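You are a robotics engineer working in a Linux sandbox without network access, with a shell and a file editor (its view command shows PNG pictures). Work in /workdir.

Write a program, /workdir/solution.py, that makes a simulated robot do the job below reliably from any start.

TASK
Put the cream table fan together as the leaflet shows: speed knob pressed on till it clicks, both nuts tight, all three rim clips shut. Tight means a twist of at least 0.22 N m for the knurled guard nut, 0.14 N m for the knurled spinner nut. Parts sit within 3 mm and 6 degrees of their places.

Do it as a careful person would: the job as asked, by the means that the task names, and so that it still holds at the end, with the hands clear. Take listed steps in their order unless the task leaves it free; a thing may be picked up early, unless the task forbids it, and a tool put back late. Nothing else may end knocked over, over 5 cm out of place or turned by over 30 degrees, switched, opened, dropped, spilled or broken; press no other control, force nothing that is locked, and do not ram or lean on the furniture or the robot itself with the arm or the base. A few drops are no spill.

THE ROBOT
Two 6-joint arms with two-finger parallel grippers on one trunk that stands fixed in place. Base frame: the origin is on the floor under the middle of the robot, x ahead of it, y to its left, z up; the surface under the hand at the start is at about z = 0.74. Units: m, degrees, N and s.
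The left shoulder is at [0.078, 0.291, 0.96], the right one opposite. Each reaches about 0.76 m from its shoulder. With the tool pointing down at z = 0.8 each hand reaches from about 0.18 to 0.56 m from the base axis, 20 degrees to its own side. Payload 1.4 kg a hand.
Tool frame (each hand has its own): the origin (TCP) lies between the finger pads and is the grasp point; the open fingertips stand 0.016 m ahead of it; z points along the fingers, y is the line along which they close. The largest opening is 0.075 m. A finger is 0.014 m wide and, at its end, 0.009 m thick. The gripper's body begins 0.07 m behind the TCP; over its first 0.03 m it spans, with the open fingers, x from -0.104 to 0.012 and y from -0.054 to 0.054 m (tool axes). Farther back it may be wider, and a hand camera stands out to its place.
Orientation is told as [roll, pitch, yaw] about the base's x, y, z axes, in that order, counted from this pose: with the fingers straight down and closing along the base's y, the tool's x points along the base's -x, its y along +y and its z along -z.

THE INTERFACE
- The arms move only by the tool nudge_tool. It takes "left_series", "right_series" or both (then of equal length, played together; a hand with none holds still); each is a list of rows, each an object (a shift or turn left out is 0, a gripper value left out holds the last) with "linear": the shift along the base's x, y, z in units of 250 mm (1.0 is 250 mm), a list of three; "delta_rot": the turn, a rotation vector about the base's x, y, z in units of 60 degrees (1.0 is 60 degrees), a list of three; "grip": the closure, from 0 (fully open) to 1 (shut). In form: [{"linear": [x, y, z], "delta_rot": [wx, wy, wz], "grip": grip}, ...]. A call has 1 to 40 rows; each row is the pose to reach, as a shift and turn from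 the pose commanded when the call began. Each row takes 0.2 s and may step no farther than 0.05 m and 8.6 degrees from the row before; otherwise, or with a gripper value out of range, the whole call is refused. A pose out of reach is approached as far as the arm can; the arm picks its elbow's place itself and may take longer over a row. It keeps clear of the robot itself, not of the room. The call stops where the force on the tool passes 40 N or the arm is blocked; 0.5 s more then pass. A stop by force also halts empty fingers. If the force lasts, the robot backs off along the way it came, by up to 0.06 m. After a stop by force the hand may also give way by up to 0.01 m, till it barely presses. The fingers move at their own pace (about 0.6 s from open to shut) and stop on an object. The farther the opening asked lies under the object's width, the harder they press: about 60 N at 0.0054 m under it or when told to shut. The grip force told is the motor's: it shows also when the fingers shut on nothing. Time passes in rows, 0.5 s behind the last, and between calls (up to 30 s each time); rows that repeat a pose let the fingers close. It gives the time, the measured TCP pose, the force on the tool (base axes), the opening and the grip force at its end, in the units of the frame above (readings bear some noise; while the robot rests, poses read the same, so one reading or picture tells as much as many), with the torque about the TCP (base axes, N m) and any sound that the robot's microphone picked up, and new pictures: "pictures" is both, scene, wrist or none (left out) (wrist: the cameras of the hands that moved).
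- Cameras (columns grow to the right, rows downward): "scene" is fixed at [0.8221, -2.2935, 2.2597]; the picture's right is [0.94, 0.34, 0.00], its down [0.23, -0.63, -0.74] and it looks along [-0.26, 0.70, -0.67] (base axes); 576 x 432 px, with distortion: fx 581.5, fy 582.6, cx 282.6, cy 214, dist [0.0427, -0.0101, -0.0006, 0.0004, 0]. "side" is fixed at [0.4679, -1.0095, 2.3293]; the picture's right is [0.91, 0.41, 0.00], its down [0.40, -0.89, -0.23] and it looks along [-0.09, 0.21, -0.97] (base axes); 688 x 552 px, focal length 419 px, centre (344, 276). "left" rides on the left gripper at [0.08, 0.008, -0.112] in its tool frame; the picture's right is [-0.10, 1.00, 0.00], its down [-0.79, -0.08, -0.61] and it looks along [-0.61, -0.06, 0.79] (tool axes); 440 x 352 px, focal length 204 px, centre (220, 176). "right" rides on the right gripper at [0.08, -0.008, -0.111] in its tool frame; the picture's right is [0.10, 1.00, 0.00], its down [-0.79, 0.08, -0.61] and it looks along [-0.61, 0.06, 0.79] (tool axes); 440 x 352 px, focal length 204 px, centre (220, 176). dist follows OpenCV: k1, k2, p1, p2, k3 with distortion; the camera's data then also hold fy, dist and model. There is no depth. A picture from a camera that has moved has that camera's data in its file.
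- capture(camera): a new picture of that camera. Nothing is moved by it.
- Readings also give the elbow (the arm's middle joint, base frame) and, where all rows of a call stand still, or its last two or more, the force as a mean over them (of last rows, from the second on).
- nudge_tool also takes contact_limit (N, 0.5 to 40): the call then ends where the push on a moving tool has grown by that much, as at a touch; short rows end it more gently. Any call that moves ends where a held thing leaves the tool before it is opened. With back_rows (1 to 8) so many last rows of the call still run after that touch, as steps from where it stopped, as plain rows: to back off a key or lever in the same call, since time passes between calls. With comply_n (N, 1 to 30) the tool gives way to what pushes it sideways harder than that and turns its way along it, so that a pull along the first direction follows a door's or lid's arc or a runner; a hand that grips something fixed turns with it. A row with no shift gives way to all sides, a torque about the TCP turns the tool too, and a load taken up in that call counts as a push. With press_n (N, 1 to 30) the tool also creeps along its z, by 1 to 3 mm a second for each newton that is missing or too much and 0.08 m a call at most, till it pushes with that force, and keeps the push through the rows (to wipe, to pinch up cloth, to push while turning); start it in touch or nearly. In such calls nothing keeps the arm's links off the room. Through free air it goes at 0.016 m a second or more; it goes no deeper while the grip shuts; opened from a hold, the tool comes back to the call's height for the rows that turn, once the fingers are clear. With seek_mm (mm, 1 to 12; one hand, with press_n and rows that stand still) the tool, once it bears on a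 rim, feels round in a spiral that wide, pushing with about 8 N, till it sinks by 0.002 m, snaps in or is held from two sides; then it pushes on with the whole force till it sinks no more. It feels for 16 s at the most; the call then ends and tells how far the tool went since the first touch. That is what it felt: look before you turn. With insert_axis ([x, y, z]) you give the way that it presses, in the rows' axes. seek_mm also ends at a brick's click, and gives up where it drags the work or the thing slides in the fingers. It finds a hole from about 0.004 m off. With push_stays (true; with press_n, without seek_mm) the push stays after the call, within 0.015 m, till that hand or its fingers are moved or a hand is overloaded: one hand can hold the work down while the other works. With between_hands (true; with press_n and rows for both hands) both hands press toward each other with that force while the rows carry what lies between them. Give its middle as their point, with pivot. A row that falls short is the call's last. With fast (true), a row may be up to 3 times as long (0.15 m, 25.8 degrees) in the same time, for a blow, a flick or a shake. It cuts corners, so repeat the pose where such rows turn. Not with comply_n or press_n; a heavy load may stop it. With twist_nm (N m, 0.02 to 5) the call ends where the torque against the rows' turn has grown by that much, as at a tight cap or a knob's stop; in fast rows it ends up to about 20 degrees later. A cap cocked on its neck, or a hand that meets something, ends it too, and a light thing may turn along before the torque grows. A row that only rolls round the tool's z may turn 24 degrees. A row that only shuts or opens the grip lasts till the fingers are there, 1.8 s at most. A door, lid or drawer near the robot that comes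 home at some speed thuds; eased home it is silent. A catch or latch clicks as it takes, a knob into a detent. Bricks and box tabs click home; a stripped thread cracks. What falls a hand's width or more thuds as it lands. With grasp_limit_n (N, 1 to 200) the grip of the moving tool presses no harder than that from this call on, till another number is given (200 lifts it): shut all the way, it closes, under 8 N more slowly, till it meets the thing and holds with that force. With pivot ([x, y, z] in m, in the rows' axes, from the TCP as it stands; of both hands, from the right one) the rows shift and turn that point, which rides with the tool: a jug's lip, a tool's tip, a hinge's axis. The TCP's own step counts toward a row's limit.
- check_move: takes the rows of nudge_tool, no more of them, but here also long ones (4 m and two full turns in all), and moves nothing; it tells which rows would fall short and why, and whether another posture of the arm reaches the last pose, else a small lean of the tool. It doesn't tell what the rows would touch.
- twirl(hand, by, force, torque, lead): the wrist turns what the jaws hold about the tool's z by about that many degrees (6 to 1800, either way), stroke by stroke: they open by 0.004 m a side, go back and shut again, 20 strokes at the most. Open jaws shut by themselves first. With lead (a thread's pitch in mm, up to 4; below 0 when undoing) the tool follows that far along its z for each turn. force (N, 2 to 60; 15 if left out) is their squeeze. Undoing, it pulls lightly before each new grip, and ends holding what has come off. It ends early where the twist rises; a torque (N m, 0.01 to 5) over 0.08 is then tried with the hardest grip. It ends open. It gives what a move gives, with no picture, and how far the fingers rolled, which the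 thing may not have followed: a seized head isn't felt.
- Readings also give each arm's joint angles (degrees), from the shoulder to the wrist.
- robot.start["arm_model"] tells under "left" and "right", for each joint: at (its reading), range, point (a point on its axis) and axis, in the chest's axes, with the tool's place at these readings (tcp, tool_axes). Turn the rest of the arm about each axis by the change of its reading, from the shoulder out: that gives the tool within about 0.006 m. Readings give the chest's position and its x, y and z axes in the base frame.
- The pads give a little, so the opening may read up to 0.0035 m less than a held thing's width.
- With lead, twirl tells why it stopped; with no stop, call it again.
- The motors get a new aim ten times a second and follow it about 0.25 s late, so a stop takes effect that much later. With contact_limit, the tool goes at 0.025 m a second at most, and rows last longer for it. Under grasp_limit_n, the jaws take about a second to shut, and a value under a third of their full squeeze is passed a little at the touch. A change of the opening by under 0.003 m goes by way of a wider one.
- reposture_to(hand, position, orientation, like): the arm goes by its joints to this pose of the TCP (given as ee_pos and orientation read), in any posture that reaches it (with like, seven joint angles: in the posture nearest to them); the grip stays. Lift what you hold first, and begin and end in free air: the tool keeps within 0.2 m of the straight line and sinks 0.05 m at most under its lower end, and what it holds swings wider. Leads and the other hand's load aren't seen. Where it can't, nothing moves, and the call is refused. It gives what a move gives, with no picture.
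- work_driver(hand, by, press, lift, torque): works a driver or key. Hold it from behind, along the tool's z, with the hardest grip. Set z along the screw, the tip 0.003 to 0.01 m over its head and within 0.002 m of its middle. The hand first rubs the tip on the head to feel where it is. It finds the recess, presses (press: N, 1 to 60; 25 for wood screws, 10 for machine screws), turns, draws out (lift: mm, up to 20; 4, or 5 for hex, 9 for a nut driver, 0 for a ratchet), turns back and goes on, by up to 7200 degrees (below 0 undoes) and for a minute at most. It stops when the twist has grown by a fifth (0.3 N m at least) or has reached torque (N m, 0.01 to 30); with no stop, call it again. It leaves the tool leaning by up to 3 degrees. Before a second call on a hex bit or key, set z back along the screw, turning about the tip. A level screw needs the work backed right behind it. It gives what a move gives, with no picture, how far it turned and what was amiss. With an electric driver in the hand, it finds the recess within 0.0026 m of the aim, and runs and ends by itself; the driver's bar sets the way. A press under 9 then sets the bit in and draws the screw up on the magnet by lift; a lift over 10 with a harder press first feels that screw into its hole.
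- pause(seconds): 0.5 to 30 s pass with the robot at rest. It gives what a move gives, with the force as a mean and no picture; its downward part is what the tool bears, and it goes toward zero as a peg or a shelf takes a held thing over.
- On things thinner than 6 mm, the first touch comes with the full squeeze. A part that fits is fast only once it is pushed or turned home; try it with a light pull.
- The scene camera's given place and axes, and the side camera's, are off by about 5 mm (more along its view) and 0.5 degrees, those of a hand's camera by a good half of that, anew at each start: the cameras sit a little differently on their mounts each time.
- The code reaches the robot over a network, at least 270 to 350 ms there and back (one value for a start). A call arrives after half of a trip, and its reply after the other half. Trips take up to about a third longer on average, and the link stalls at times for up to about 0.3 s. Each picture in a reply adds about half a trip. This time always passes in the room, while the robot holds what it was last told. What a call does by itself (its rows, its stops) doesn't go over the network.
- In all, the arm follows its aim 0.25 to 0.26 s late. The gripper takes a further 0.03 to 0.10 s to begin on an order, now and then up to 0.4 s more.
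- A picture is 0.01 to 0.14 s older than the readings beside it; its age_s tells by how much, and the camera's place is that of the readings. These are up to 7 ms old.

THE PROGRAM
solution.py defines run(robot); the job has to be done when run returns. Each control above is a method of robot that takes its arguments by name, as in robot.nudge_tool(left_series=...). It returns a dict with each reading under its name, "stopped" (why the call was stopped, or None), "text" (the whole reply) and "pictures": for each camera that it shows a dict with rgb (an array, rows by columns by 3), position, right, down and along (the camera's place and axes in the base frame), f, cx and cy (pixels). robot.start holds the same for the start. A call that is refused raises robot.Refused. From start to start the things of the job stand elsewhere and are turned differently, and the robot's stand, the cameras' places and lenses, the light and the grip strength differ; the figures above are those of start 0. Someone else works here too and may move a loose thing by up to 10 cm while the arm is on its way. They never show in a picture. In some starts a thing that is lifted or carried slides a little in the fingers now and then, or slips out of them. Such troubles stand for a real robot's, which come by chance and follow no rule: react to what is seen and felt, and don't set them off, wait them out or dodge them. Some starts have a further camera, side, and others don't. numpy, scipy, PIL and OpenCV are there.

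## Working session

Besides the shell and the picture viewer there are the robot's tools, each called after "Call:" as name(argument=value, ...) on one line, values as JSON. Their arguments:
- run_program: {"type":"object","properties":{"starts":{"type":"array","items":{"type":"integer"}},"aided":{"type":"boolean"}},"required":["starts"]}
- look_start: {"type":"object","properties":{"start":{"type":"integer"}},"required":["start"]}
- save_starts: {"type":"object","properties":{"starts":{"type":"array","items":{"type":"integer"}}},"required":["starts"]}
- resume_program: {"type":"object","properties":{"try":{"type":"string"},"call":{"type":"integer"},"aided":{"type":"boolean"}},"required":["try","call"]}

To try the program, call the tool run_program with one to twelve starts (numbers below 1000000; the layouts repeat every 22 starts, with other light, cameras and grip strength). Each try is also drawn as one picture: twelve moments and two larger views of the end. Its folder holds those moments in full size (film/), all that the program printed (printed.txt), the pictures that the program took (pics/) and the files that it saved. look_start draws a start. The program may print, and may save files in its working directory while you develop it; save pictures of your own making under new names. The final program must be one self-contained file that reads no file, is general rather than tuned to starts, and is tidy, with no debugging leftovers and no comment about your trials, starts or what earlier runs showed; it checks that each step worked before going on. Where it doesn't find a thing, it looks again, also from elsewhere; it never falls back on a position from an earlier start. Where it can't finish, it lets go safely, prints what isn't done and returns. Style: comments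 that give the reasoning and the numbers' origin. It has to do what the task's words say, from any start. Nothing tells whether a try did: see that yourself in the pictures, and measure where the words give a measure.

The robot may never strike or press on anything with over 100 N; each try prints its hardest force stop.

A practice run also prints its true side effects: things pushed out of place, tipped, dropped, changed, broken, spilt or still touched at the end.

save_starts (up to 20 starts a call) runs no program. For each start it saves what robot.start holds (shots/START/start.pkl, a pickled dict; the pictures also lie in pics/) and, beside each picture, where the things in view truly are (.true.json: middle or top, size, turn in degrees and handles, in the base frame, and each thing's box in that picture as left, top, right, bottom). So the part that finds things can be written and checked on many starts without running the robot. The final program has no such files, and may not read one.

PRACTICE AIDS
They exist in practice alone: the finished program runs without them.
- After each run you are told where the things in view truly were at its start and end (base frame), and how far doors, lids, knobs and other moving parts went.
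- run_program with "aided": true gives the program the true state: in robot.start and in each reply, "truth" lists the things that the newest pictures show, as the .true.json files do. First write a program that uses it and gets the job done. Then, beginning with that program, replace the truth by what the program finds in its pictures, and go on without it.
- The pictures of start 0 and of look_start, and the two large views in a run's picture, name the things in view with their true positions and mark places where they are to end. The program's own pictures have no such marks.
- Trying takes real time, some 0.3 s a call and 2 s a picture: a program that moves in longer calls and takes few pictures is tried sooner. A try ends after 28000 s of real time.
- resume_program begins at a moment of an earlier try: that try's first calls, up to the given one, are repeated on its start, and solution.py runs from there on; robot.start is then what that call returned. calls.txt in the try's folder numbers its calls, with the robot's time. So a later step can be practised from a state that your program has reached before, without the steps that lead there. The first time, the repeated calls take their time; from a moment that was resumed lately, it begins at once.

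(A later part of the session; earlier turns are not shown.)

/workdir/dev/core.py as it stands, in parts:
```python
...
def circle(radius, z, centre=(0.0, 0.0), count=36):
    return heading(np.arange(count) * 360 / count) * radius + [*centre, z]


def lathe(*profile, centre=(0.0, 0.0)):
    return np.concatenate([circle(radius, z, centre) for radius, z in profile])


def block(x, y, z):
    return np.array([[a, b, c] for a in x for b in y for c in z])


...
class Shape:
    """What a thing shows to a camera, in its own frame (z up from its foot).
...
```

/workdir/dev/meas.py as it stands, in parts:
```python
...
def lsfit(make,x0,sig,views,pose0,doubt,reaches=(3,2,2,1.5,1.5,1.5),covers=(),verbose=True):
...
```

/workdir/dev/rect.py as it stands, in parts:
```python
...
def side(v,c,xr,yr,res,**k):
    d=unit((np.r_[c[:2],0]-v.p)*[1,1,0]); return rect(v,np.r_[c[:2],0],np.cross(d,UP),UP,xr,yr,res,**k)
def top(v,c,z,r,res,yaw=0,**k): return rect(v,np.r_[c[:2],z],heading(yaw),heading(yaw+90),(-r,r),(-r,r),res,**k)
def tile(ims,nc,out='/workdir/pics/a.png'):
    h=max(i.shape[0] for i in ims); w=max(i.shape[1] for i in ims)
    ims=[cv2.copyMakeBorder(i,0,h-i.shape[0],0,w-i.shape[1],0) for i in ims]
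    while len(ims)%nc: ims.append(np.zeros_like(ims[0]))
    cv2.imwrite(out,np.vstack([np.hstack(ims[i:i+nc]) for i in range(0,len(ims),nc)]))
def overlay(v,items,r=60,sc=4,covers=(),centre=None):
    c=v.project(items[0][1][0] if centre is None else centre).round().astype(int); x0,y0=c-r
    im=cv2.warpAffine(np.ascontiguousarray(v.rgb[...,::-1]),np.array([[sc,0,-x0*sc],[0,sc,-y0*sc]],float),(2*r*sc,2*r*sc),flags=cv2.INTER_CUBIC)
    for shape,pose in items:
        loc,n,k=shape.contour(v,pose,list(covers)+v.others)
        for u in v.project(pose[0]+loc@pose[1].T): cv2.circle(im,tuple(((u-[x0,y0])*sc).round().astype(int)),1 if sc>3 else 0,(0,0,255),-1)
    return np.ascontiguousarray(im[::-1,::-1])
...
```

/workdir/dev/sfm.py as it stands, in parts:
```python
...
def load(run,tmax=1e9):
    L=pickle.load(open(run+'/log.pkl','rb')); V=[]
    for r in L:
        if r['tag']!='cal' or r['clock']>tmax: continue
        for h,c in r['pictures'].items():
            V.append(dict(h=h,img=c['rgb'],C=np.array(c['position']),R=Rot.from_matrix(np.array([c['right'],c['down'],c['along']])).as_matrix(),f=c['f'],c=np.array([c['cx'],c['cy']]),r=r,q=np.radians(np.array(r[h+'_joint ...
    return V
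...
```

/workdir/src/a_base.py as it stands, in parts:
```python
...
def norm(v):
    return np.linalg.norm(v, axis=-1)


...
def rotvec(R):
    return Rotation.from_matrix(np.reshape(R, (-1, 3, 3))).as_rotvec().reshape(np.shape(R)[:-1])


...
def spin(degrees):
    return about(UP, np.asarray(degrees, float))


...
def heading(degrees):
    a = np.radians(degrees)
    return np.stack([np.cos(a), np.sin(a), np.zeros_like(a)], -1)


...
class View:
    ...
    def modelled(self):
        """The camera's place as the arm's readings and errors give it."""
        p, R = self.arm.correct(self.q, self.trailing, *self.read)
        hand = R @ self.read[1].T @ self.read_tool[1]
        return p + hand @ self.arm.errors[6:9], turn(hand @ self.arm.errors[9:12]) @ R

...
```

View /workdir/pics/a.png

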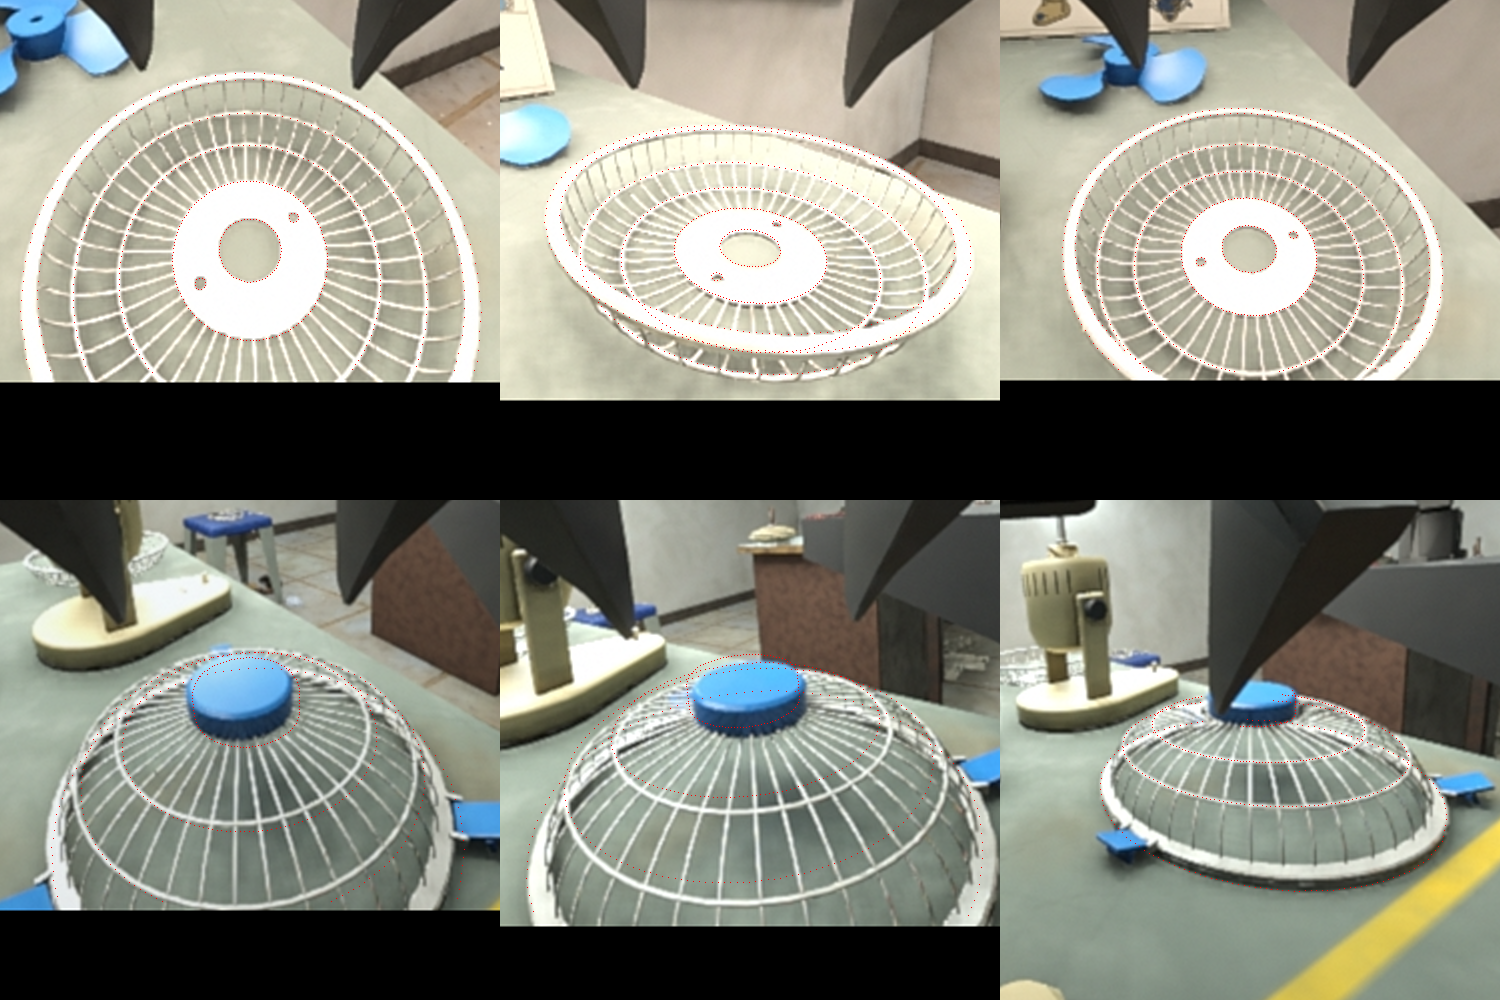

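```bash
cd /workdir && cat > /tmp/t3.py <<'EOF'
import sys; sys.path.insert(0,'/workdir/dev')
from meas import *
V,arms,T=pickle.load(open('/tmp/ba.pkl','rb')); F=pickle.load(open('/tmp/F.pkl','rb'))
Z=0.7445
def front(x): return Shape(marks=[lathe((x[0],x[1]),(x[0],x[2]),(x[3],x[4])),lathe((x[5],x[6]),(x[5],x[7]))],rings=[(circle(x[8],x[9],count=72),WIRE),(circle(x[10],x[11],count=72),WIRE)])
S=front(np.array([24.7,44.1,54.8,23.8,56.6,92.7,0.7,6.1,57.9,39.2,77.,28.2])/1000)
P=(np.array([0.2859,0.0775,Z]),np.eye(3))
for i,v in enumerate(V):
    p,R=v.modelled()
    f=fit(S,[v],P,np.r_[.005,.005,.005,0,0,0],reaches=(6,5,4,3,2,1.5))
    print(i,v.k,v.arm.name,np.degrees(v.q).round(),'misfit',((v.p-p)*1000).round(1),np.degrees(rotvec(v.R@R.T)).round(2),'| fit',((f.p-P[0])*1000).round(1) if f.count>100 else '',round(f.support,2),f.count)
EOF
python3 /tmp/t3.py; cat runs/006_start1/printed.txt | head -50
```

```text
0 3 left [25.  0. 96. 80. 90.  0.] misfit [-0.3 -0.1 -0.3] [-0.04 -0.01  0.01] | fit [ 0.3 -0.3 -1. ] 0.9 456
1 5 left [31. -2. 96. 78. 89. 61.] misfit [-0.1  0.1 -0.6] [ 0.03 -0.01 -0.04] | fit [ 0.5  0.2 -0.7] 0.98 440
2 7 left [ 21.  -1.  95.  79.  90. -61.] misfit [ 0.5  0.3 -0.2] [-0.12  0.01 -0.07] | fit [ 0.5 -0.   0.4] 0.86 308
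3 9 left [ 8. 13. 78. 72. 90.  0.] misfit [-0.4  0.2 -0.5] [ 0.04 -0.06 -0.08] | fit  0.96 67
4 11 left [ 1. 15. 78. 58. 82. 40.] misfit [-0.  -0.1 -0.2] [ 0.05  0.02 -0.06] | fit  0.0 0
5 13 left [ 33.  24.  66.  59.  97. -35.] misfit [-0.  -0.   0.5] [-0.01  0.02  0.06] | fit  1.0 14
6 15 left [35. 19. 70. 70. 90. -1.] misfit [ 0.4 -0.   0.5] [0.03 0.02 0.04] | fit  0.0 0
7 17 left [ 35.  10.  81.  69.  73. -40.] misfit [-0.2 -0.1  0.4] [0.01 0.02 0.06] | fit [-0.5 -0.4 -1.5] 0.87 120
8 19 left [ 29.  12.  78.  70. 109.  46.] misfit [0. 0. 1.] [-0.06  0.08  0.  ] | fit  0.0 0
9 21 left [ 25. -22. 114.  52.  91.   0.] misfit [ 0.1 -0.2  0.1] [-0.03 -0.03 -0.02] | fit  0.91 89
10 23 left [22. 20. 72. 47. 90. -0.] misfit [-0.5 -0.1  0. ] [ 0.04 -0.01  0.02] | fit  0.0 0
11 25 left [  20.   -7.  102.   64.   79. -106.] misfit [ 0.  -0.9 -0.4] [-0.07 -0.03  0.03] | fit [-0.3 -0.7 -1.1] 0.86 296
12 27 left [ 23. -12. 106.  65. 101. 106.] misfit [-0.1 -0.3 -0.5] [ 0.09 -0.03 -0.14] | fit  1.0 83
13 30 right [25. -1. 97. 79. 90.  0.] misfit [ 0.3 -0.7 -0.1] [ 0.07 -0.01  0.04] | fit [ 0.5 -0.6  0.8] 0.84 321
14 32 right [31. -1. 96. 79. 89. 61.] misfit [ 0.7  0.5 -0.1] [-0.08 -0.    0.02] | fit [ 1.3  0.9 -0.7] 0.89 311
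15 34 right [ 21.  -1.  95.  79.  91. -61.] misfit [0.3 0.9 0.2] [0.03 0.02 0.01] | fit [ 0.9  1.5 -0.2] 0.88 179
16 36 right [ 8. 13. 79. 72. 90. -0.] misfit [-0.1  0.  -0. ] [-0.02  0.04  0.01] | fit  0.9 57
17 38 right [ 1. 15. 78. 58. 82. 40.] misfit [-0.8 -0.2 -0.2] [ 0.07 -0.04  0.02] | fit  0.0 0
18 40 right [ 34.  24.  66.  59.  98. -35.] misfit [ 0.1 -0.  -0.3] [ 0.03 -0.04 -0.03] | fit [ 0.8 -0.1  0.4] 0.91 242
19 42 right [35. 19. 70. 69. 90. -1.] misfit [-0.1  0.  -0.1] [-0.09 -0.02  0.02] | fit [0.4 0.2 0.2] 0.93 405
20 44 right [ 35.  10.  81.  69.  73. -40.] misfit [-0.1 -0.2 -0.4] [ 0.03 -0.01  0.09] | fit [ 0.4 -0.1  0.4] 0.87 411
21 46 right [ 28.  12.  78.  71. 108.  45.] misfit [-0.3 -0.2  0.3] [-0.01 -0.01  0.06] | fit  0.0 0
22 48 right [ 25. -22. 114.  51.  90.   0.] misfit [ 0.4 -0.4  0.2] [ 0.01  0.01 -0.  ] | fit [ 0.4 -0.4  0.3] 0.9 373
23 50 right [22. 19. 73. 46. 90. -0.] misfit [0.3 0.4 0.3] [ 0.02 -0.01  0.04] | fit  0.0 0
24 52 right [  20.   -7.  102.   64.   80. -106.] misfit [-0.1 -1.2 -0.2] [ 0.1  -0.03 -0.04] | fit [-0.  -0.5  0.4] 0.82 287
25 54 right [ 22. -12. 106.  65. 100. 106.] misfit [-0.4  0.2 -0.1] [ 0.   -0.07 -0.02] | fit  0.0 0
26 57 right [34. 35. 55. 64. 95. 15.] misfit [-0.4 -0.1  0.1] [-0.01 -0.   -0.02] | fit  0.0 0
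27 59 right [ 31.  14.  93.  31.  78. -13.] misfit [0.1 0.7 0.4] [-0.08  0.03  0.05] | fit  0.94 80
28 61 right [ 47.   7. 116.   1. 130.  28.] misfit [-0.   0.5 -0.2] [-0.08 -0.06 -0.06] | fit  0.0 0
29 63 right [ 32.  -0. 127. -12.  82.  -2.] misfit [ 0.2  0.3 -0.8] [ 0.03 -0.03  0.05] | fit  0.0 0
30 65 right [ 36. -12. 141.  -7.  94.   5.] misfit [0.8 0.1 0.6] [0.01 0.1  0.05] | fit  0.92 34
31 67 right [ 33.   8. 131.   2.  98.  12.] misfit [-0.5  0.5 -0.1] [ 0.04 -0.1   0.02] | fit  0.83 59
32 69 right [ 28.   8. 138. -10.  82.  -7.] misfit [-1.   0.   0.7] [-0.08  0.06 -0.05] | fit [-0.2 -0.9  0.7] 0.79 194
33 71 right [ 30.  17. 105.  39.  90.   1.] misfit [ 0.  -0.2 -0. ] [ 0.02 -0.03  0.05] | fit [ 0.3 -1.   0.5] 0.87 280
34 73 right [ 30.  23.  81.  55.  81. -28.] misfit [ 0.4 -0.1 -0.1] [ 0.03  0.03 -0.04] | fit [0.8 0.3 0.2] 0.86 449
35 75 right [11. 55. 52. 54. 90.  3.] misfit [ 0.1 -1.2  0.4] [ 0.02  0.05 -0.27] | fit  0.0 0
36 77 right [ 19.  25. 115.  -5. 110.  23.] misfit [-0.  -0.  -0.9] [-0.03  0.04 -0.08] | fit  0.0 0
37 79 right [  9.  27.  96.  23.  82. -12.] misfit [0.2 1.  0.2] [ 0.    0.04 -0.  ] | fit  0.0 0
38 81 right [25. 49. 65. 22. 87. -2.] misfit [ 0.  -0.2  0.7] [-0.04 -0.04  0.08] | fit  0.0 0
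39 85 left [40. 32. 64. 48. 89.  4.] misfit [-0.  -0.1  0.5] [-0.01  0.07  0.04] | fit  0.0 0
40 87 left [ 45.  14. 111.  -6. 103.  10.] misfit [ 0.4 -0.4 -0.4] [ 0.06 -0.01  0.04] | fit  0.0 0
41 89 left [ 42.   2. 130.  -7.  91.   4.] misfit [ 0.1 -0.4  0. ] [-0.01  0.03  0.01] | fit  0.0 0
42 91 left [40. 37. 64. 58. 89.  4.] misfit [-0.1 -0.1 -0. ] [-0.   -0.02  0.  ] | fit  0.0 0
43 93 left [42. 27. 97. 57. 88.  1.] misfit [-0.3  0.   0.2] [ 0.   -0.01  0.01] | fit [-0.  0. -0.] 0.94 464
44 95 left [ 32.  -9. 145.  15.  68. -30.] misfit [ 3.2 -1.6  1.8] [-0.12  0.03 -0.02] | fit [ 3.5 -1.1  1.6] 0.91 433
45 97 left [ 20.   2. 143.  15.  47. -58.] misfit [-2.6  3.5 -1.2] [ 0.18 -0.09 -0.05] | fit [-2.1  4.2 -2.1] 0.82 400
46 99 left [  4.   4. 142.  14.  52. -55.] misfit [-0.4 -0.5  0.2] [ 0.07 -0.03 -0.06] | fit [-0.4  0.4  0.2] 0.86 370
47 101 left [23. 52. 68. 49. 89.  7.] misfit [ 0.3  0.1 -0. ] [-0.13  0.01  0.14] | fit  0.0 0
48 103 left [ 23.  29. 119.  -7.  85.  -2.] misfit [-0.1 -0.4 -0.7] [0.12 0.03 0.1 ] | fit  0.0 0
49 105 left [ 30.  23. 115.   2.  95.  11.] misfit [ 0.   0.2 -0.2] [-0.08  0.03  0.04] | fit  0.0 0
50 107 left [  8.  23. 118.  28.  88.   2.] misfit [-0.2  0.5 -0.2] [-0.03 -0.05 -0.08] | fit  0.64 30
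51 109 left [  1.   4. 154. -14.  71. -20.] misfit [ 0.1 -0.2 -0.4] [-0.11  0.02  0.  ] | fit [ 0.3 -0.7 -0.2] 0.77 185
[ 1.82    0.078   0.1783 -1.5967  2.2403 -1.9738] [-4.5767 -0.5199  4.6788] [0.1442 0.0887 0.0384 0.0508 0.1481 0.32  ]
[-1.1351  0.7203  0.3749  1.1261 -0.6812 -2.3411] [ 2.0251  0.2665 -1.6284] [ 0.1947 -0.2364 -0.0386  0.041   0.1437  0.3138]
0 0.17 [ 1.  -0.9  2.6] None
1 0.17 [-2.2  2.6 -4.4] None
2 0.16 [ 2.2 -3.  -1. ] None
3 0.16 [-1.8  3.3  1.1] None
4 0.25 [ 3.1 -2.   2.8] None
5 0.18 [-3.7  1.8  0.3] None
6 0.17 [ 0.5 -0.5 -3.2] None
7 0.23 [ 0.8 -3.3  1. ] None
8 0.28 [-1.5  1.8  0.4] None
9 0.2 [ 1.4 -0.2  2.9] None
10 0.22 [ 0.6 -2.5 -5.4] None
11 0.24 [-2.   4.1  3.3] None
12 no pose
13 0.26 [ 1.  -3.3  0.8] None
14 0.17 [1.1 2.7 4.6] None
15 0.16 [ 0.5 -1.2 -6. ] None
16 0.25 [-1.5 -3.1  1.6] None
17 0.26 [-0.6  1.4  2.6] None
18 0.22 [ 1.4  3.4 -3.7] None
19 0.22 [-2.1 -1.8  1.1] None
20 0.2 [-1.8  0.3  0.2] None
21 0.21 [ 1.9 -2.3  1.1] None
22 0.16 [1.2 3.7 1.2] None
23 0.16 [ 0.   0.2 -4.8] None
24 no pose
25 0.24 [-1.8 -0.2 -0.3] None
26 0.16 [ 2.7 -2.4  5.3] None
27 0.16 [-2.6  0.8 -2.8] None
[ 1.9476  0.2884  0.176  -1.0236  2.2277 -1.8965] [-4.9651 -0.8087  4.6727] [0.1268 0.1295 0.0329 0.0424 0.0122 0.3649]
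[-1.2564  0.8228 -0.2175  2.0634 -0.7204 -2.3597] [ 1.9395  0.8122 -0.1023] [ 0.234  -0.2183 -0.0585  0.0343  0.0691  0.398 ]
```

```bash
cd /workdir && cat > /tmp/t4.py <<'EOF'
import sys; sys.path.insert(0,'/workdir/dev')
from meas import *
V,arms,T=pickle.load(open('/tmp/ba.pkl','rb')); F=pickle.load(open('/tmp/F.pkl','rb'))
for i in (44,45): V[i].p,V[i].R=V[i].modelled()
pickle.dump((V,arms,T),open('/tmp/ba.pkl','wb'))
Z=0.7445
def near(c,n=14): return sorted(V,key=lambda v:norm(v.p-c))[:n]
fixz=lambda P:(np.r_[P[0][:2],Z],P[1])
def front(x): return Shape(marks=[lathe((x[0],x[1]),(x[0],x[2]),(x[3],x[4])),lathe((x[5],x[6]),(x[5],x[7]))],rings=[(circle(x[8],x[9],count=72),WIRE),(circle(x[10],x[11],count=72),WIRE)])
x,P=lsfit(front,np.array([.0245,.045,.054,.023,.056,.0935,.001,.008,.058,.038,.075,.027]),np.full(12,.003),near(F['front guard'][0]),fixz(F['front guard']),np.r_[.003,.003,0,0,0,0],reaches=(4,3,3,2,2,1.5,1.5,1.5))
c=np.array(T['cream table fan']['centre']); yaw=-43
ax=spin(-1.)@np.r_[(c+0.03*heading(yaw+90))[:2],0]+[0,0,Z]
def head(x): return Shape([lathe((x[0],.085),(x[0],x[1]),(x[2],x[3])),lathe((x[4],x[3]),(x[4],x[5])),lathe((x[6],x[5]),(x[6],x[7])),lathe((x[8],x[7]),(x[8],x[9]))])
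x,P=lsfit(head,np.array([.042,.133,.037,.139,.015,.154,.006,.159,.004,.203]),np.full(10,.003),near(ax+[0,0,.16],20),(ax,spin(yaw)),np.r_[.008,.008,0,0,0,0],reaches=(6,4,3,3,2,2,1.5,1.5,1.5))
F['fan']=P; pickle.dump(F,open('/tmp/F.pkl','wb'))
ims=[]
for i in (28,29,40):
    v=V[i]; ims.append(side(v,P[0],(-.05,.05),(Z+.115,Z+.215),0.0002,grid=0.005,gamma=2))
for i in (26,27,39):
    v=V[i]; ims.append(top(v,P[0],Z+x[3],0.05,0.0002,yaw=yaw,grid=0.005,gamma=3))
tile(ims,3)
EOF
python3 /tmp/t4.py
```

```text
p [0.2861 0.0777 0.7445] yaw -33.6 tilt 0.0 support 0.82 1845
 x [24.7 43.7 54.1 21.6 56.8 92.7  0.8  6.2 58.  38.8 77.2 27.9]
 sd [0.1 0.2 0.4 0.6 0.3 0.1 0.2 0.2 0.1 0.1 0.1 0.1]
p [ 0.443  -0.0542  0.7445] yaw -43.0 tilt 0.0 support 0.58 1151
 x [ 40.5 133.1  41.1 143.4  14.  152.7   6.2 160.1   3.6 202.2]
 sd [0.1 2.9 0.1 0.3 0.5 0.5 1.  0.7 0.1 0.2]
```

View /workdir/pics/a.png

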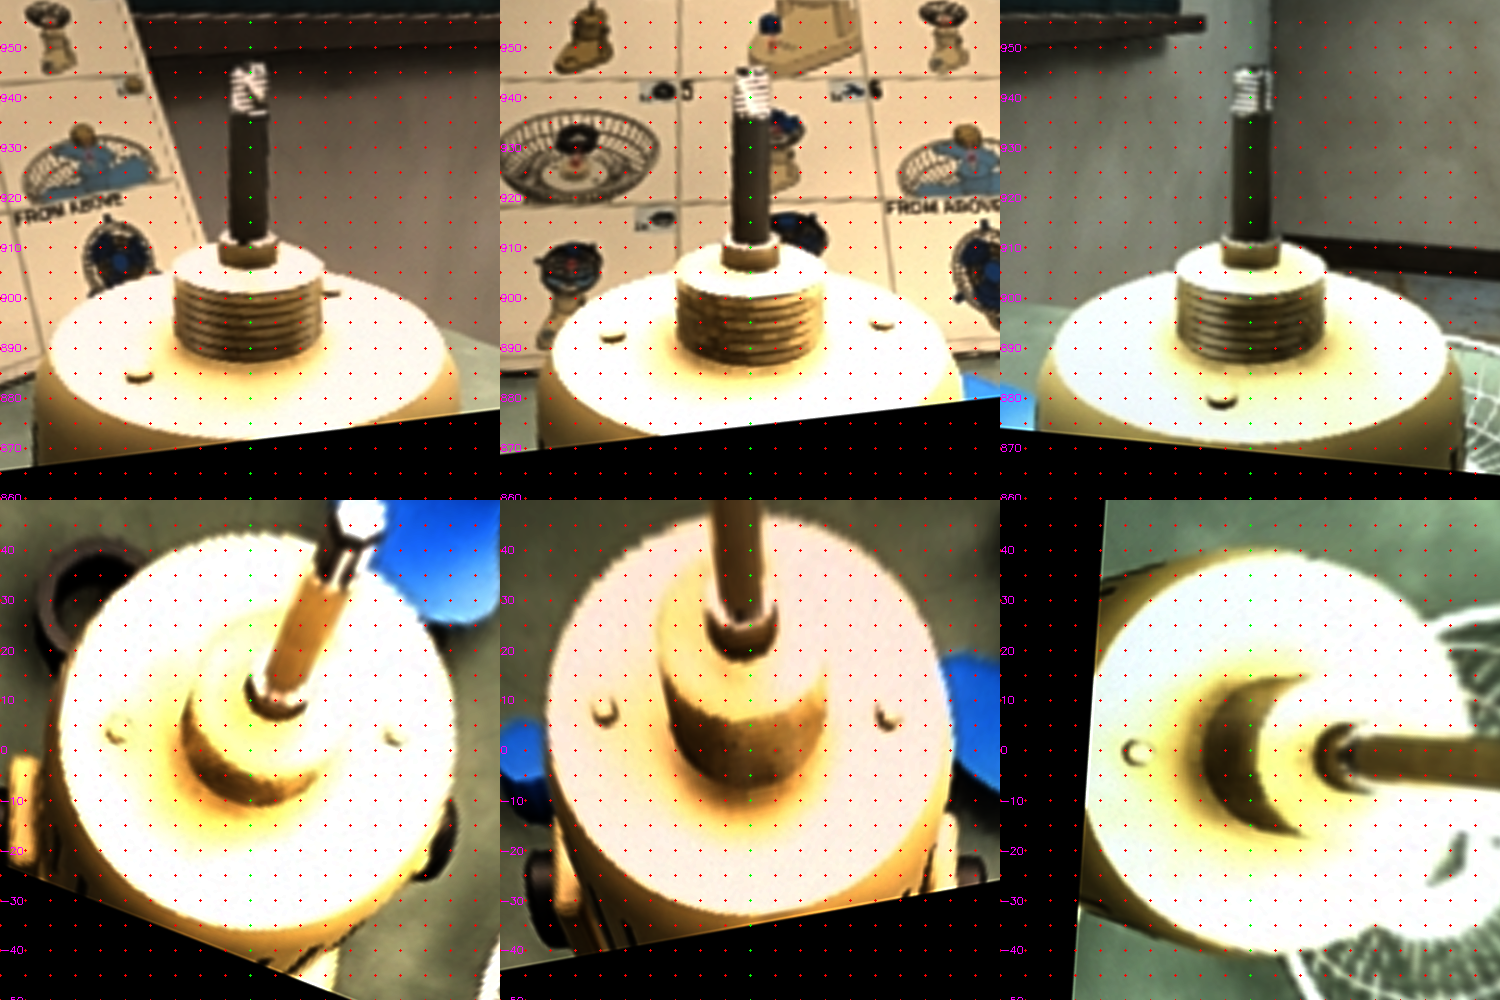

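```bash
cd /workdir && cat > /tmp/t5.py <<'EOF'
import sys; sys.path.insert(0,'/workdir/dev')
from meas import *
V,arms,T=pickle.load(open('/tmp/ba.pkl','rb')); F=pickle.load(open('/tmp/F.pkl','rb'))
Z=0.7445
def near(c,n=14): return sorted(V,key=lambda v:norm(v.p-c))[:n]
P=F['fan']
def head(x): return Shape([lathe((x[10],x[11]),(x[0],x[12]),(x[0],x[1]),(x[2],x[3])),lathe((x[8],x[7]),(x[8],x[9]))],marks=[lathe((x[4],x[3]),(x[4],x[5])),lathe((x[6],x[5]),(x[6],x[7]))],rings=[(circle(x[2],x[3]),1)])
x,P=lsfit(head,np.array([.042,.14,.039,.148,.015,.161,.006,.166,.0038,.203,.034,.07,.08]),np.full(13,.003),near(P[0]+[0,0,.16],24),P,np.r_[.008,.008,0,0,0,0],reaches=(4,3,3,2,2,1.5,1.5,1.5))
F['fan']=P; pickle.dump(F,open('/tmp/F.pkl','wb'))
ims=[overlay(V[i],[(head(x),P)],r=80,sc=3,centre=P[0]+[0,0,.12]) for i in (30,31,34,41,42,27)]
ims+=[side(V[i],P[0],(-.12,.12),(Z-.04,Z+.2),0.0005,grid=0.01,gamma=1.5) for i in (32,44,46)]
tile(ims,3)
EOF
python3 /tmp/t5.py
```

```text
p [ 0.4431 -0.054   0.7445] yaw -43.0 tilt 0.0 support 0.78 3965
 x [ 41.  143.1  38.5 149.4  14.5 162.9   5.5 167.4   3.6 202.2  35.1  72.   87.9]
 sd [0.1 0.4 0.  0.  0.1 0.1 0.1 0.2 0.1 0.2 0.2 0.2 0.4]
```

View /workdir/pics/a.png

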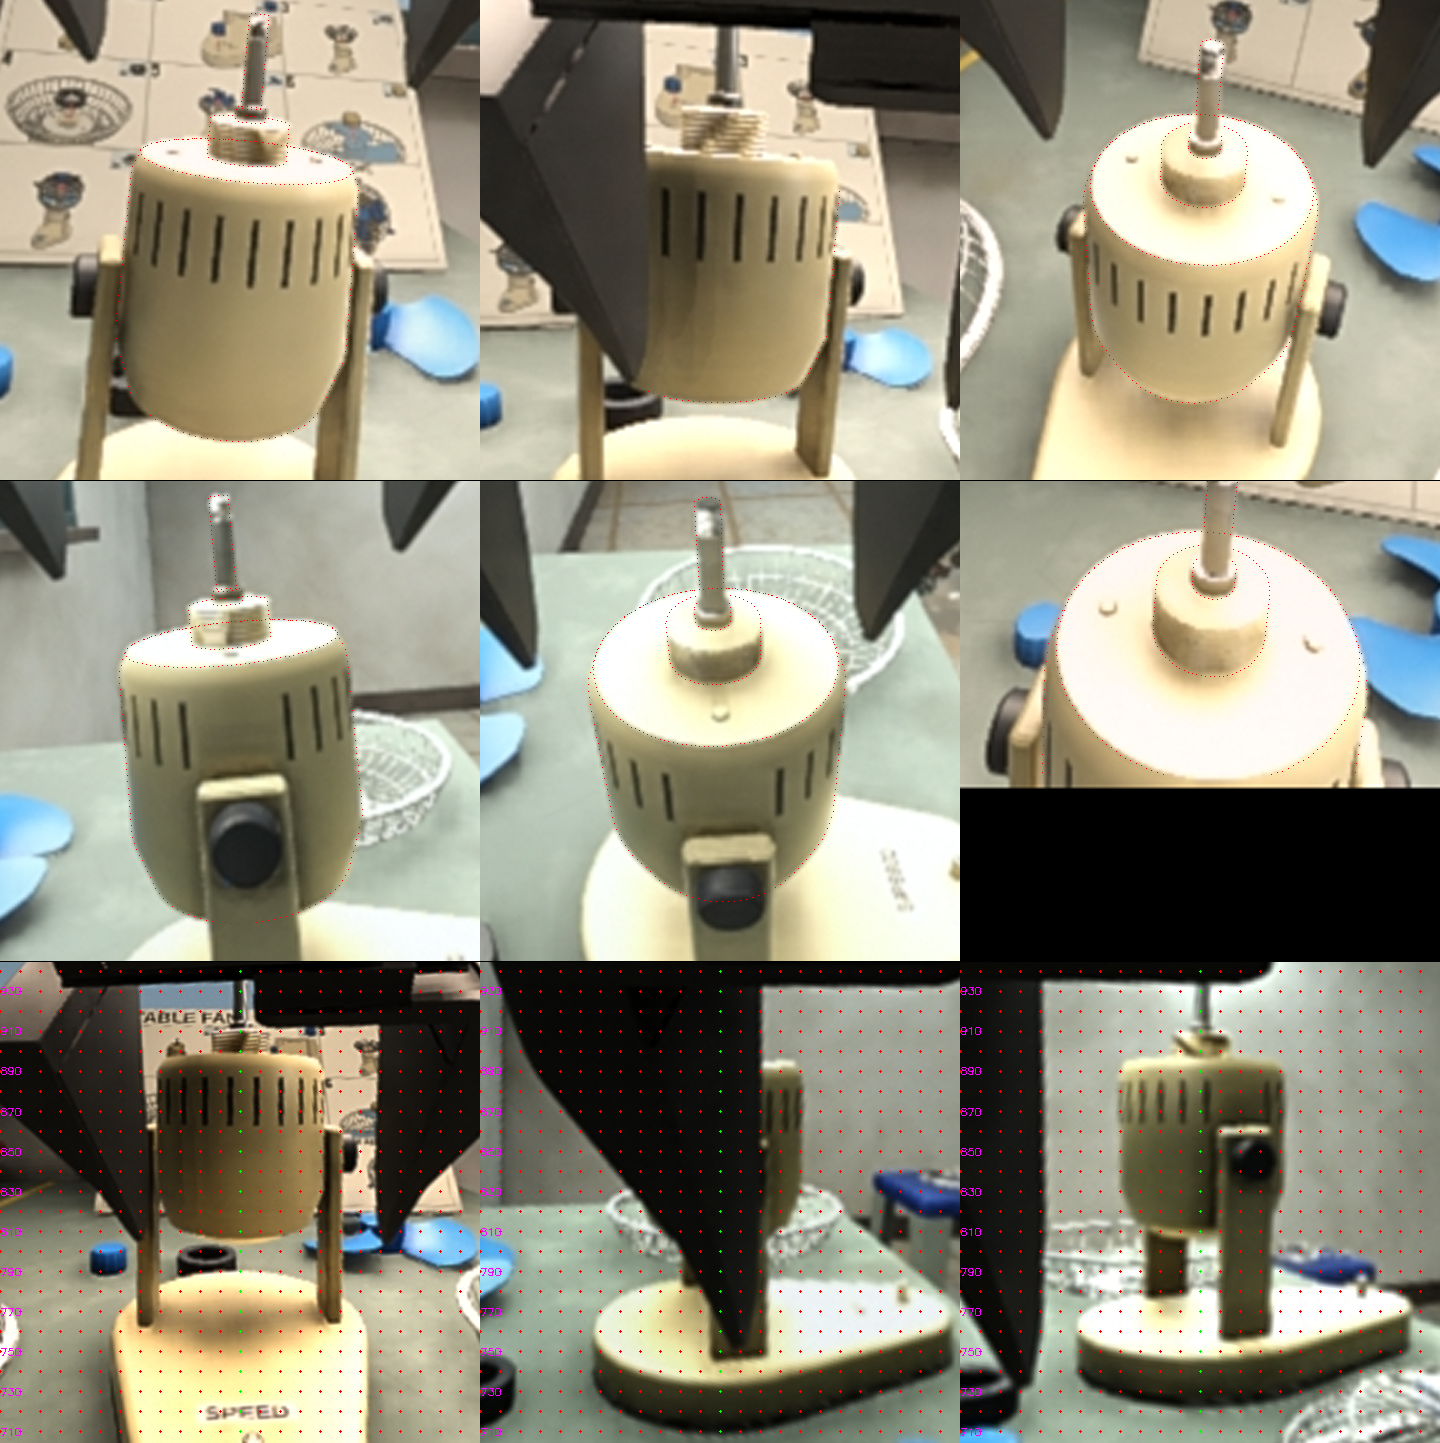

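```bash
cd /workdir && cat > /tmp/t6.py <<'EOF'
import sys; sys.path.insert(0,'/workdir/dev')
from meas import *
V,arms,T=pickle.load(open('/tmp/ba.pkl','rb')); F=pickle.load(open('/tmp/F.pkl','rb'))
Z=0.7445
def near(c,n=14): return sorted(V,key=lambda v:norm(v.p-c))[:n]
P=F['fan']
H=[lathe((0.035,0.072),(0.041,0.088),(0.041,0.143),(0.0385,0.1495)),lathe((0.0036,0.167),(0.0036,0.2023))]
def hk(x0,x1,r,z,s): return np.concatenate([circle(r,s*xx)[:,[2,0,1]]+[0,0,z] for xx in (x0,x1)])
def base(x):
    foot=np.r_[lathe((x[0],0.001),(x[0],x[1]),(x[0]-x[2],x[3])),lathe((x[4],0.001),(x[4],x[1]),(x[4]-x[2],x[3]),centre=(0,-x[5]))]
    yk=[block((s*x[9],s*x[10]),(-x[11],x[11]),(x[3],x[12])) for s in (1,-1)]
    return Shape([foot]+H+yk,marks=[lathe((x[6],x[3]),(x[6],x[7]),centre=(0,-x[8]))]+[hk(x[10],x[13],x[14],x[15],s) for s in (1,-1)])
x,P=lsfit(base,np.array([.062,.019,.003,.022,.03,.092,.003,.034,.092,.043,.049,.011,.116,.057,.009,.103]),np.full(16,.003),V,P,np.r_[.002,.002,0,0,0,3],reaches=(4,3,3,2,2,1.5,1.5,1.5))
F['fan']=P; pickle.dump(F,open('/tmp/F.pkl','wb'))
ims=[overlay(V[i],[(base(x),P)],r=110,sc=2,centre=P[0]+[-0.02,-0.02,.05]) for i in (31,32,33,34,46,42)]
st=P[0]+P[1]@[0,-x[8],0]
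ims+=[side(V[i],st,(-.022,.022),(Z+.004,Z+.048),0.0001,grid=0.005,gamma=2) for i in (31,32,33)]
tile(ims,3)
EOF
python3 /tmp/t6.py
```

```text
p [ 0.4429 -0.0539  0.7445] yaw -43.9 tilt 0.0 support 0.83 7014
 x [ 62.8  13.    2.2  22.6  34.4  87.6   0.   34.   94.6  42.5  48.5  11.8 117.   56.3   9.6 104.3]
 sd [0.1 0.6 0.2 0.2 0.2 0.3 0.2 2.9 0.2 0.2 0.1 0.2 0.3 0.1 0.1 0.1]
```

View /workdir/pics/a.png

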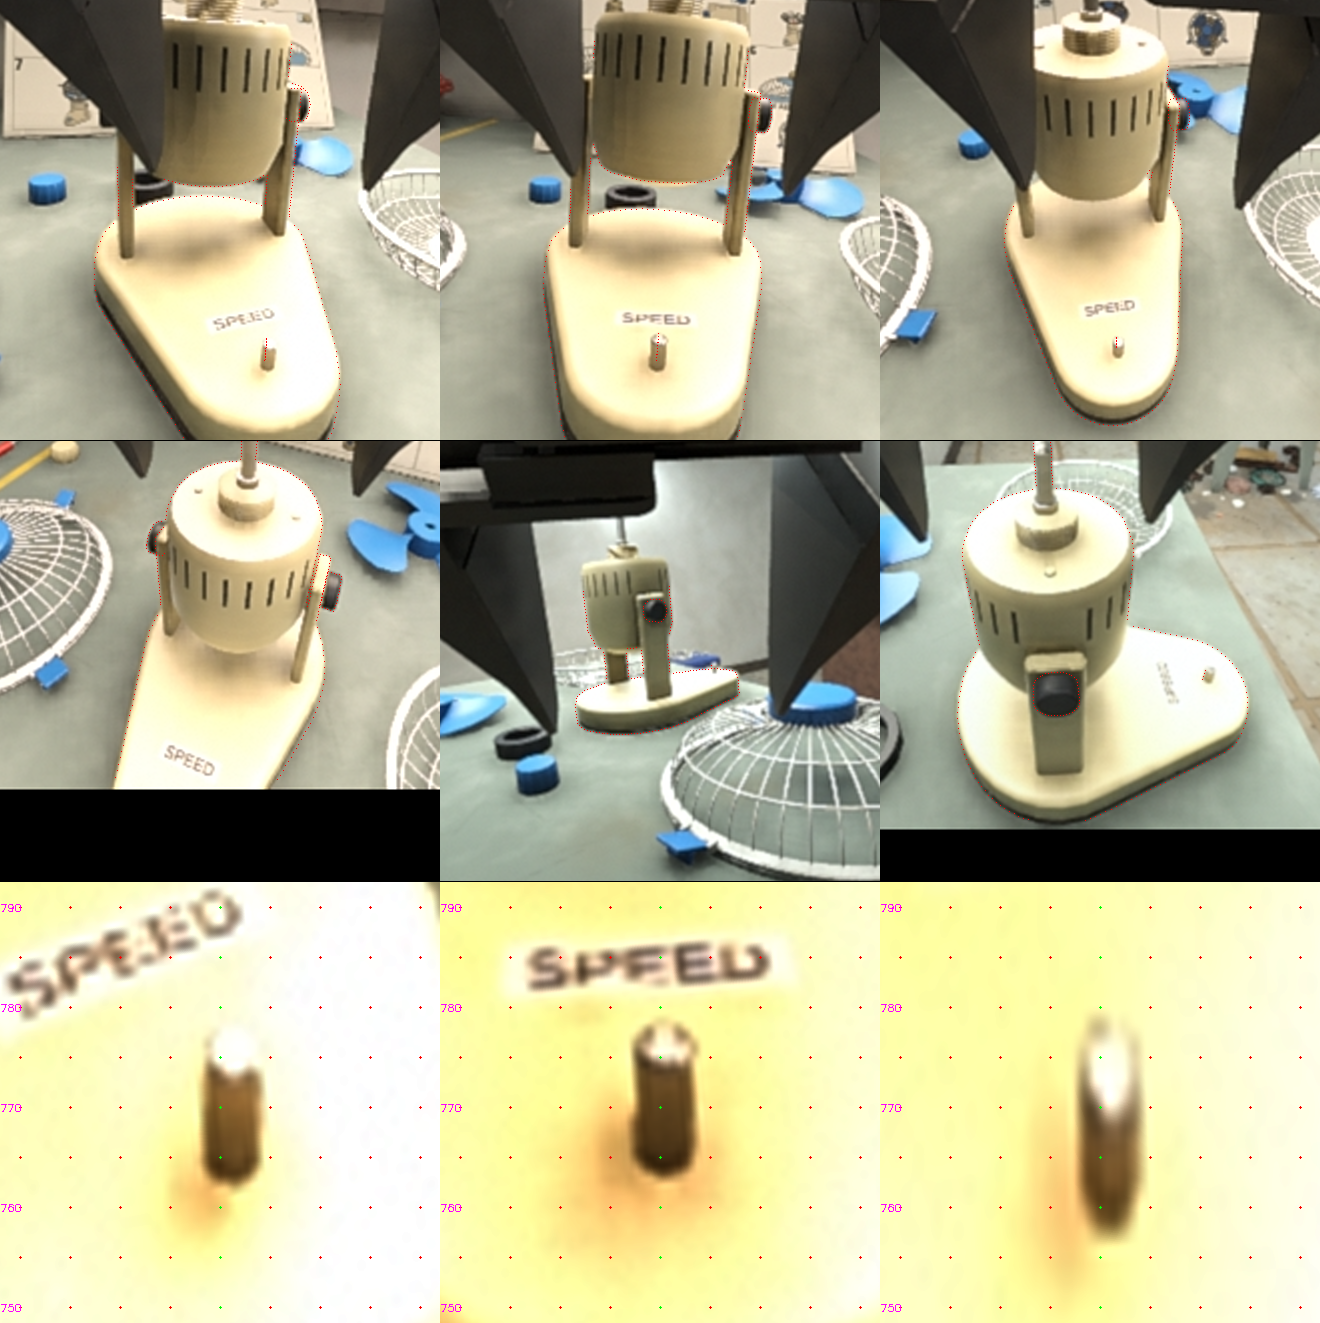

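```bash
cd /workdir && cat > /tmp/t7.py <<'EOF'
import sys; sys.path.insert(0,'/workdir/dev')
from meas import *
V,arms,T=pickle.load(open('/tmp/ba.pkl','rb')); F=pickle.load(open('/tmp/F.pkl','rb'))
Z=0.7445
def near(c,n=14): return sorted(V,key=lambda v:norm(v.p-c))[:n]
fixz=lambda P:(np.r_[P[0][:2],Z],P[1])
P=F['fan']
stem=lambda x:Shape([lathe((0.003,x[0]),(0.003,x[1]),centre=(x[2],-x[3]))])
x,_=lsfit(stem,np.array([.022,.034,0.001,.098]),np.full(4,.003),[V[i] for i in (31,32,33,42,46,13,14,15,22,24,25,19)],P,np.zeros(6),reaches=(2,2,1.5,1.5))
ims=[overlay(V[i],[(stem(x),P)],r=20,sc=8,centre=P[0]+P[1]@[0,-.098,.028]) for i in (31,32,33,42)]
kn=lambda x:Shape([lathe((x[0],0),(x[0],x[1]),(x[2],x[3]))],rings=[(circle(x[2],x[3]),0)])
x,P=lsfit(kn,np.array([.0132,.0165,.012,.018]),np.full(4,.002),near(F['speed knob'][0]),fixz(F['speed knob']),np.r_[.003,.003,0,0,0,0])
ims+=[overlay(V[i],[(kn(x),P)],r=32,sc=5) for i in (47,48)]
gn=lambda x:Shape([lathe((x[0],x[4]),(x[0],x[1]),(x[5],x[3]))],rings=[(circle(x[2],x[3]),0)])
x,P=lsfit(gn,np.array([.0222,.012,.0156,.013,0,.021]),np.full(6,.002),near(F['knurled guard nut'][0]),fixz(F['knurled guard nut']),np.r_[.003,.003,0,0,0,0])
ims+=[overlay(V[i],[(gn(x),P)],r=40,sc=4) for i in (48,49)]
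sp=lambda x:Shape([lathe((x[0],0),(x[0],x[1]),(x[2],x[3]))],rings=[(circle(x[2],x[3]),1)])
x,P=lsfit(sp,np.array([.0152,.014,.0118,.019]),np.full(4,.002),near(F['knurled spinner nut'][0]),fixz(F['knurled spinner nut']),np.r_[.003,.003,0,0,0,0])
ims+=[overlay(V[i],[(sp(x),P)],r=32,sc=5) for i in (50,51)]
pr=lambda x:Shape(rings=[(circle(x[0],x[1]),0),(circle(x[2],x[1]),-1)])
x,P=lsfit(pr,np.array([.015,.022,.004]),np.full(3,.003),near(F['blue propeller'][0]),fixz(F['blue propeller']),np.r_[.003,.003,0,0,0,0])
F['blue propeller']=P; pickle.dump(F,open('/tmp/F.pkl','wb'))
ims+=[overlay(V[i],[(pr(x),P)],r=80,sc=2) for i in (38,35)]
ims+=[top(V[i],P[0],Z+0.013,0.08,0.0005,yaw=38) for i in (38,26,35,47)]
tile(ims,4)
EOF
python3 /tmp/t7.py
```

```text
p [ 0.4429 -0.0539  0.7445] yaw -43.9 tilt 0.0 support 0.8 131
 x [23.9 32.4  0.1 97.6]
 sd [0.4 0.5 0.2 0.3]
p [0.4609 0.1033 0.7445] yaw 53.3 tilt nan support 0.85 664
 x [13.3 15.3 12.3 16.9]
 sd [0.1 0.5 0.1 0.1]
p [0.5107 0.0462 0.7445] yaw 135.6 tilt 0.0 support 0.87 598
 x [22.1 14.7 15.6 14.4  0.6 20.7]
 sd [0.1 0.2 0.1 0.1 0.2 0.2]
p [0.3545 0.2502 0.7445] yaw -148.6 tilt 0.0 support 0.75 306
 x [15.1 14.1 12.1 18.8]
 sd [0.2 0.6 0.1 0.2]
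p [ 0.6598 -0.0202  0.7445] yaw 38.0 tilt 0.0 support 0.74 348
 x [20.1 24.4  3.6]
 sd [0.2 0.3 0.4]/workdir/dev/meas.py:34: RuntimeWarning: invalid value encountered in arccos
  print('p',p,'yaw',bearing(R[:,0]).round(1),'tilt',np.degrees(np.arccos(R[2,2])).round(2),'support',good.mean().round(2),good.sum())
```

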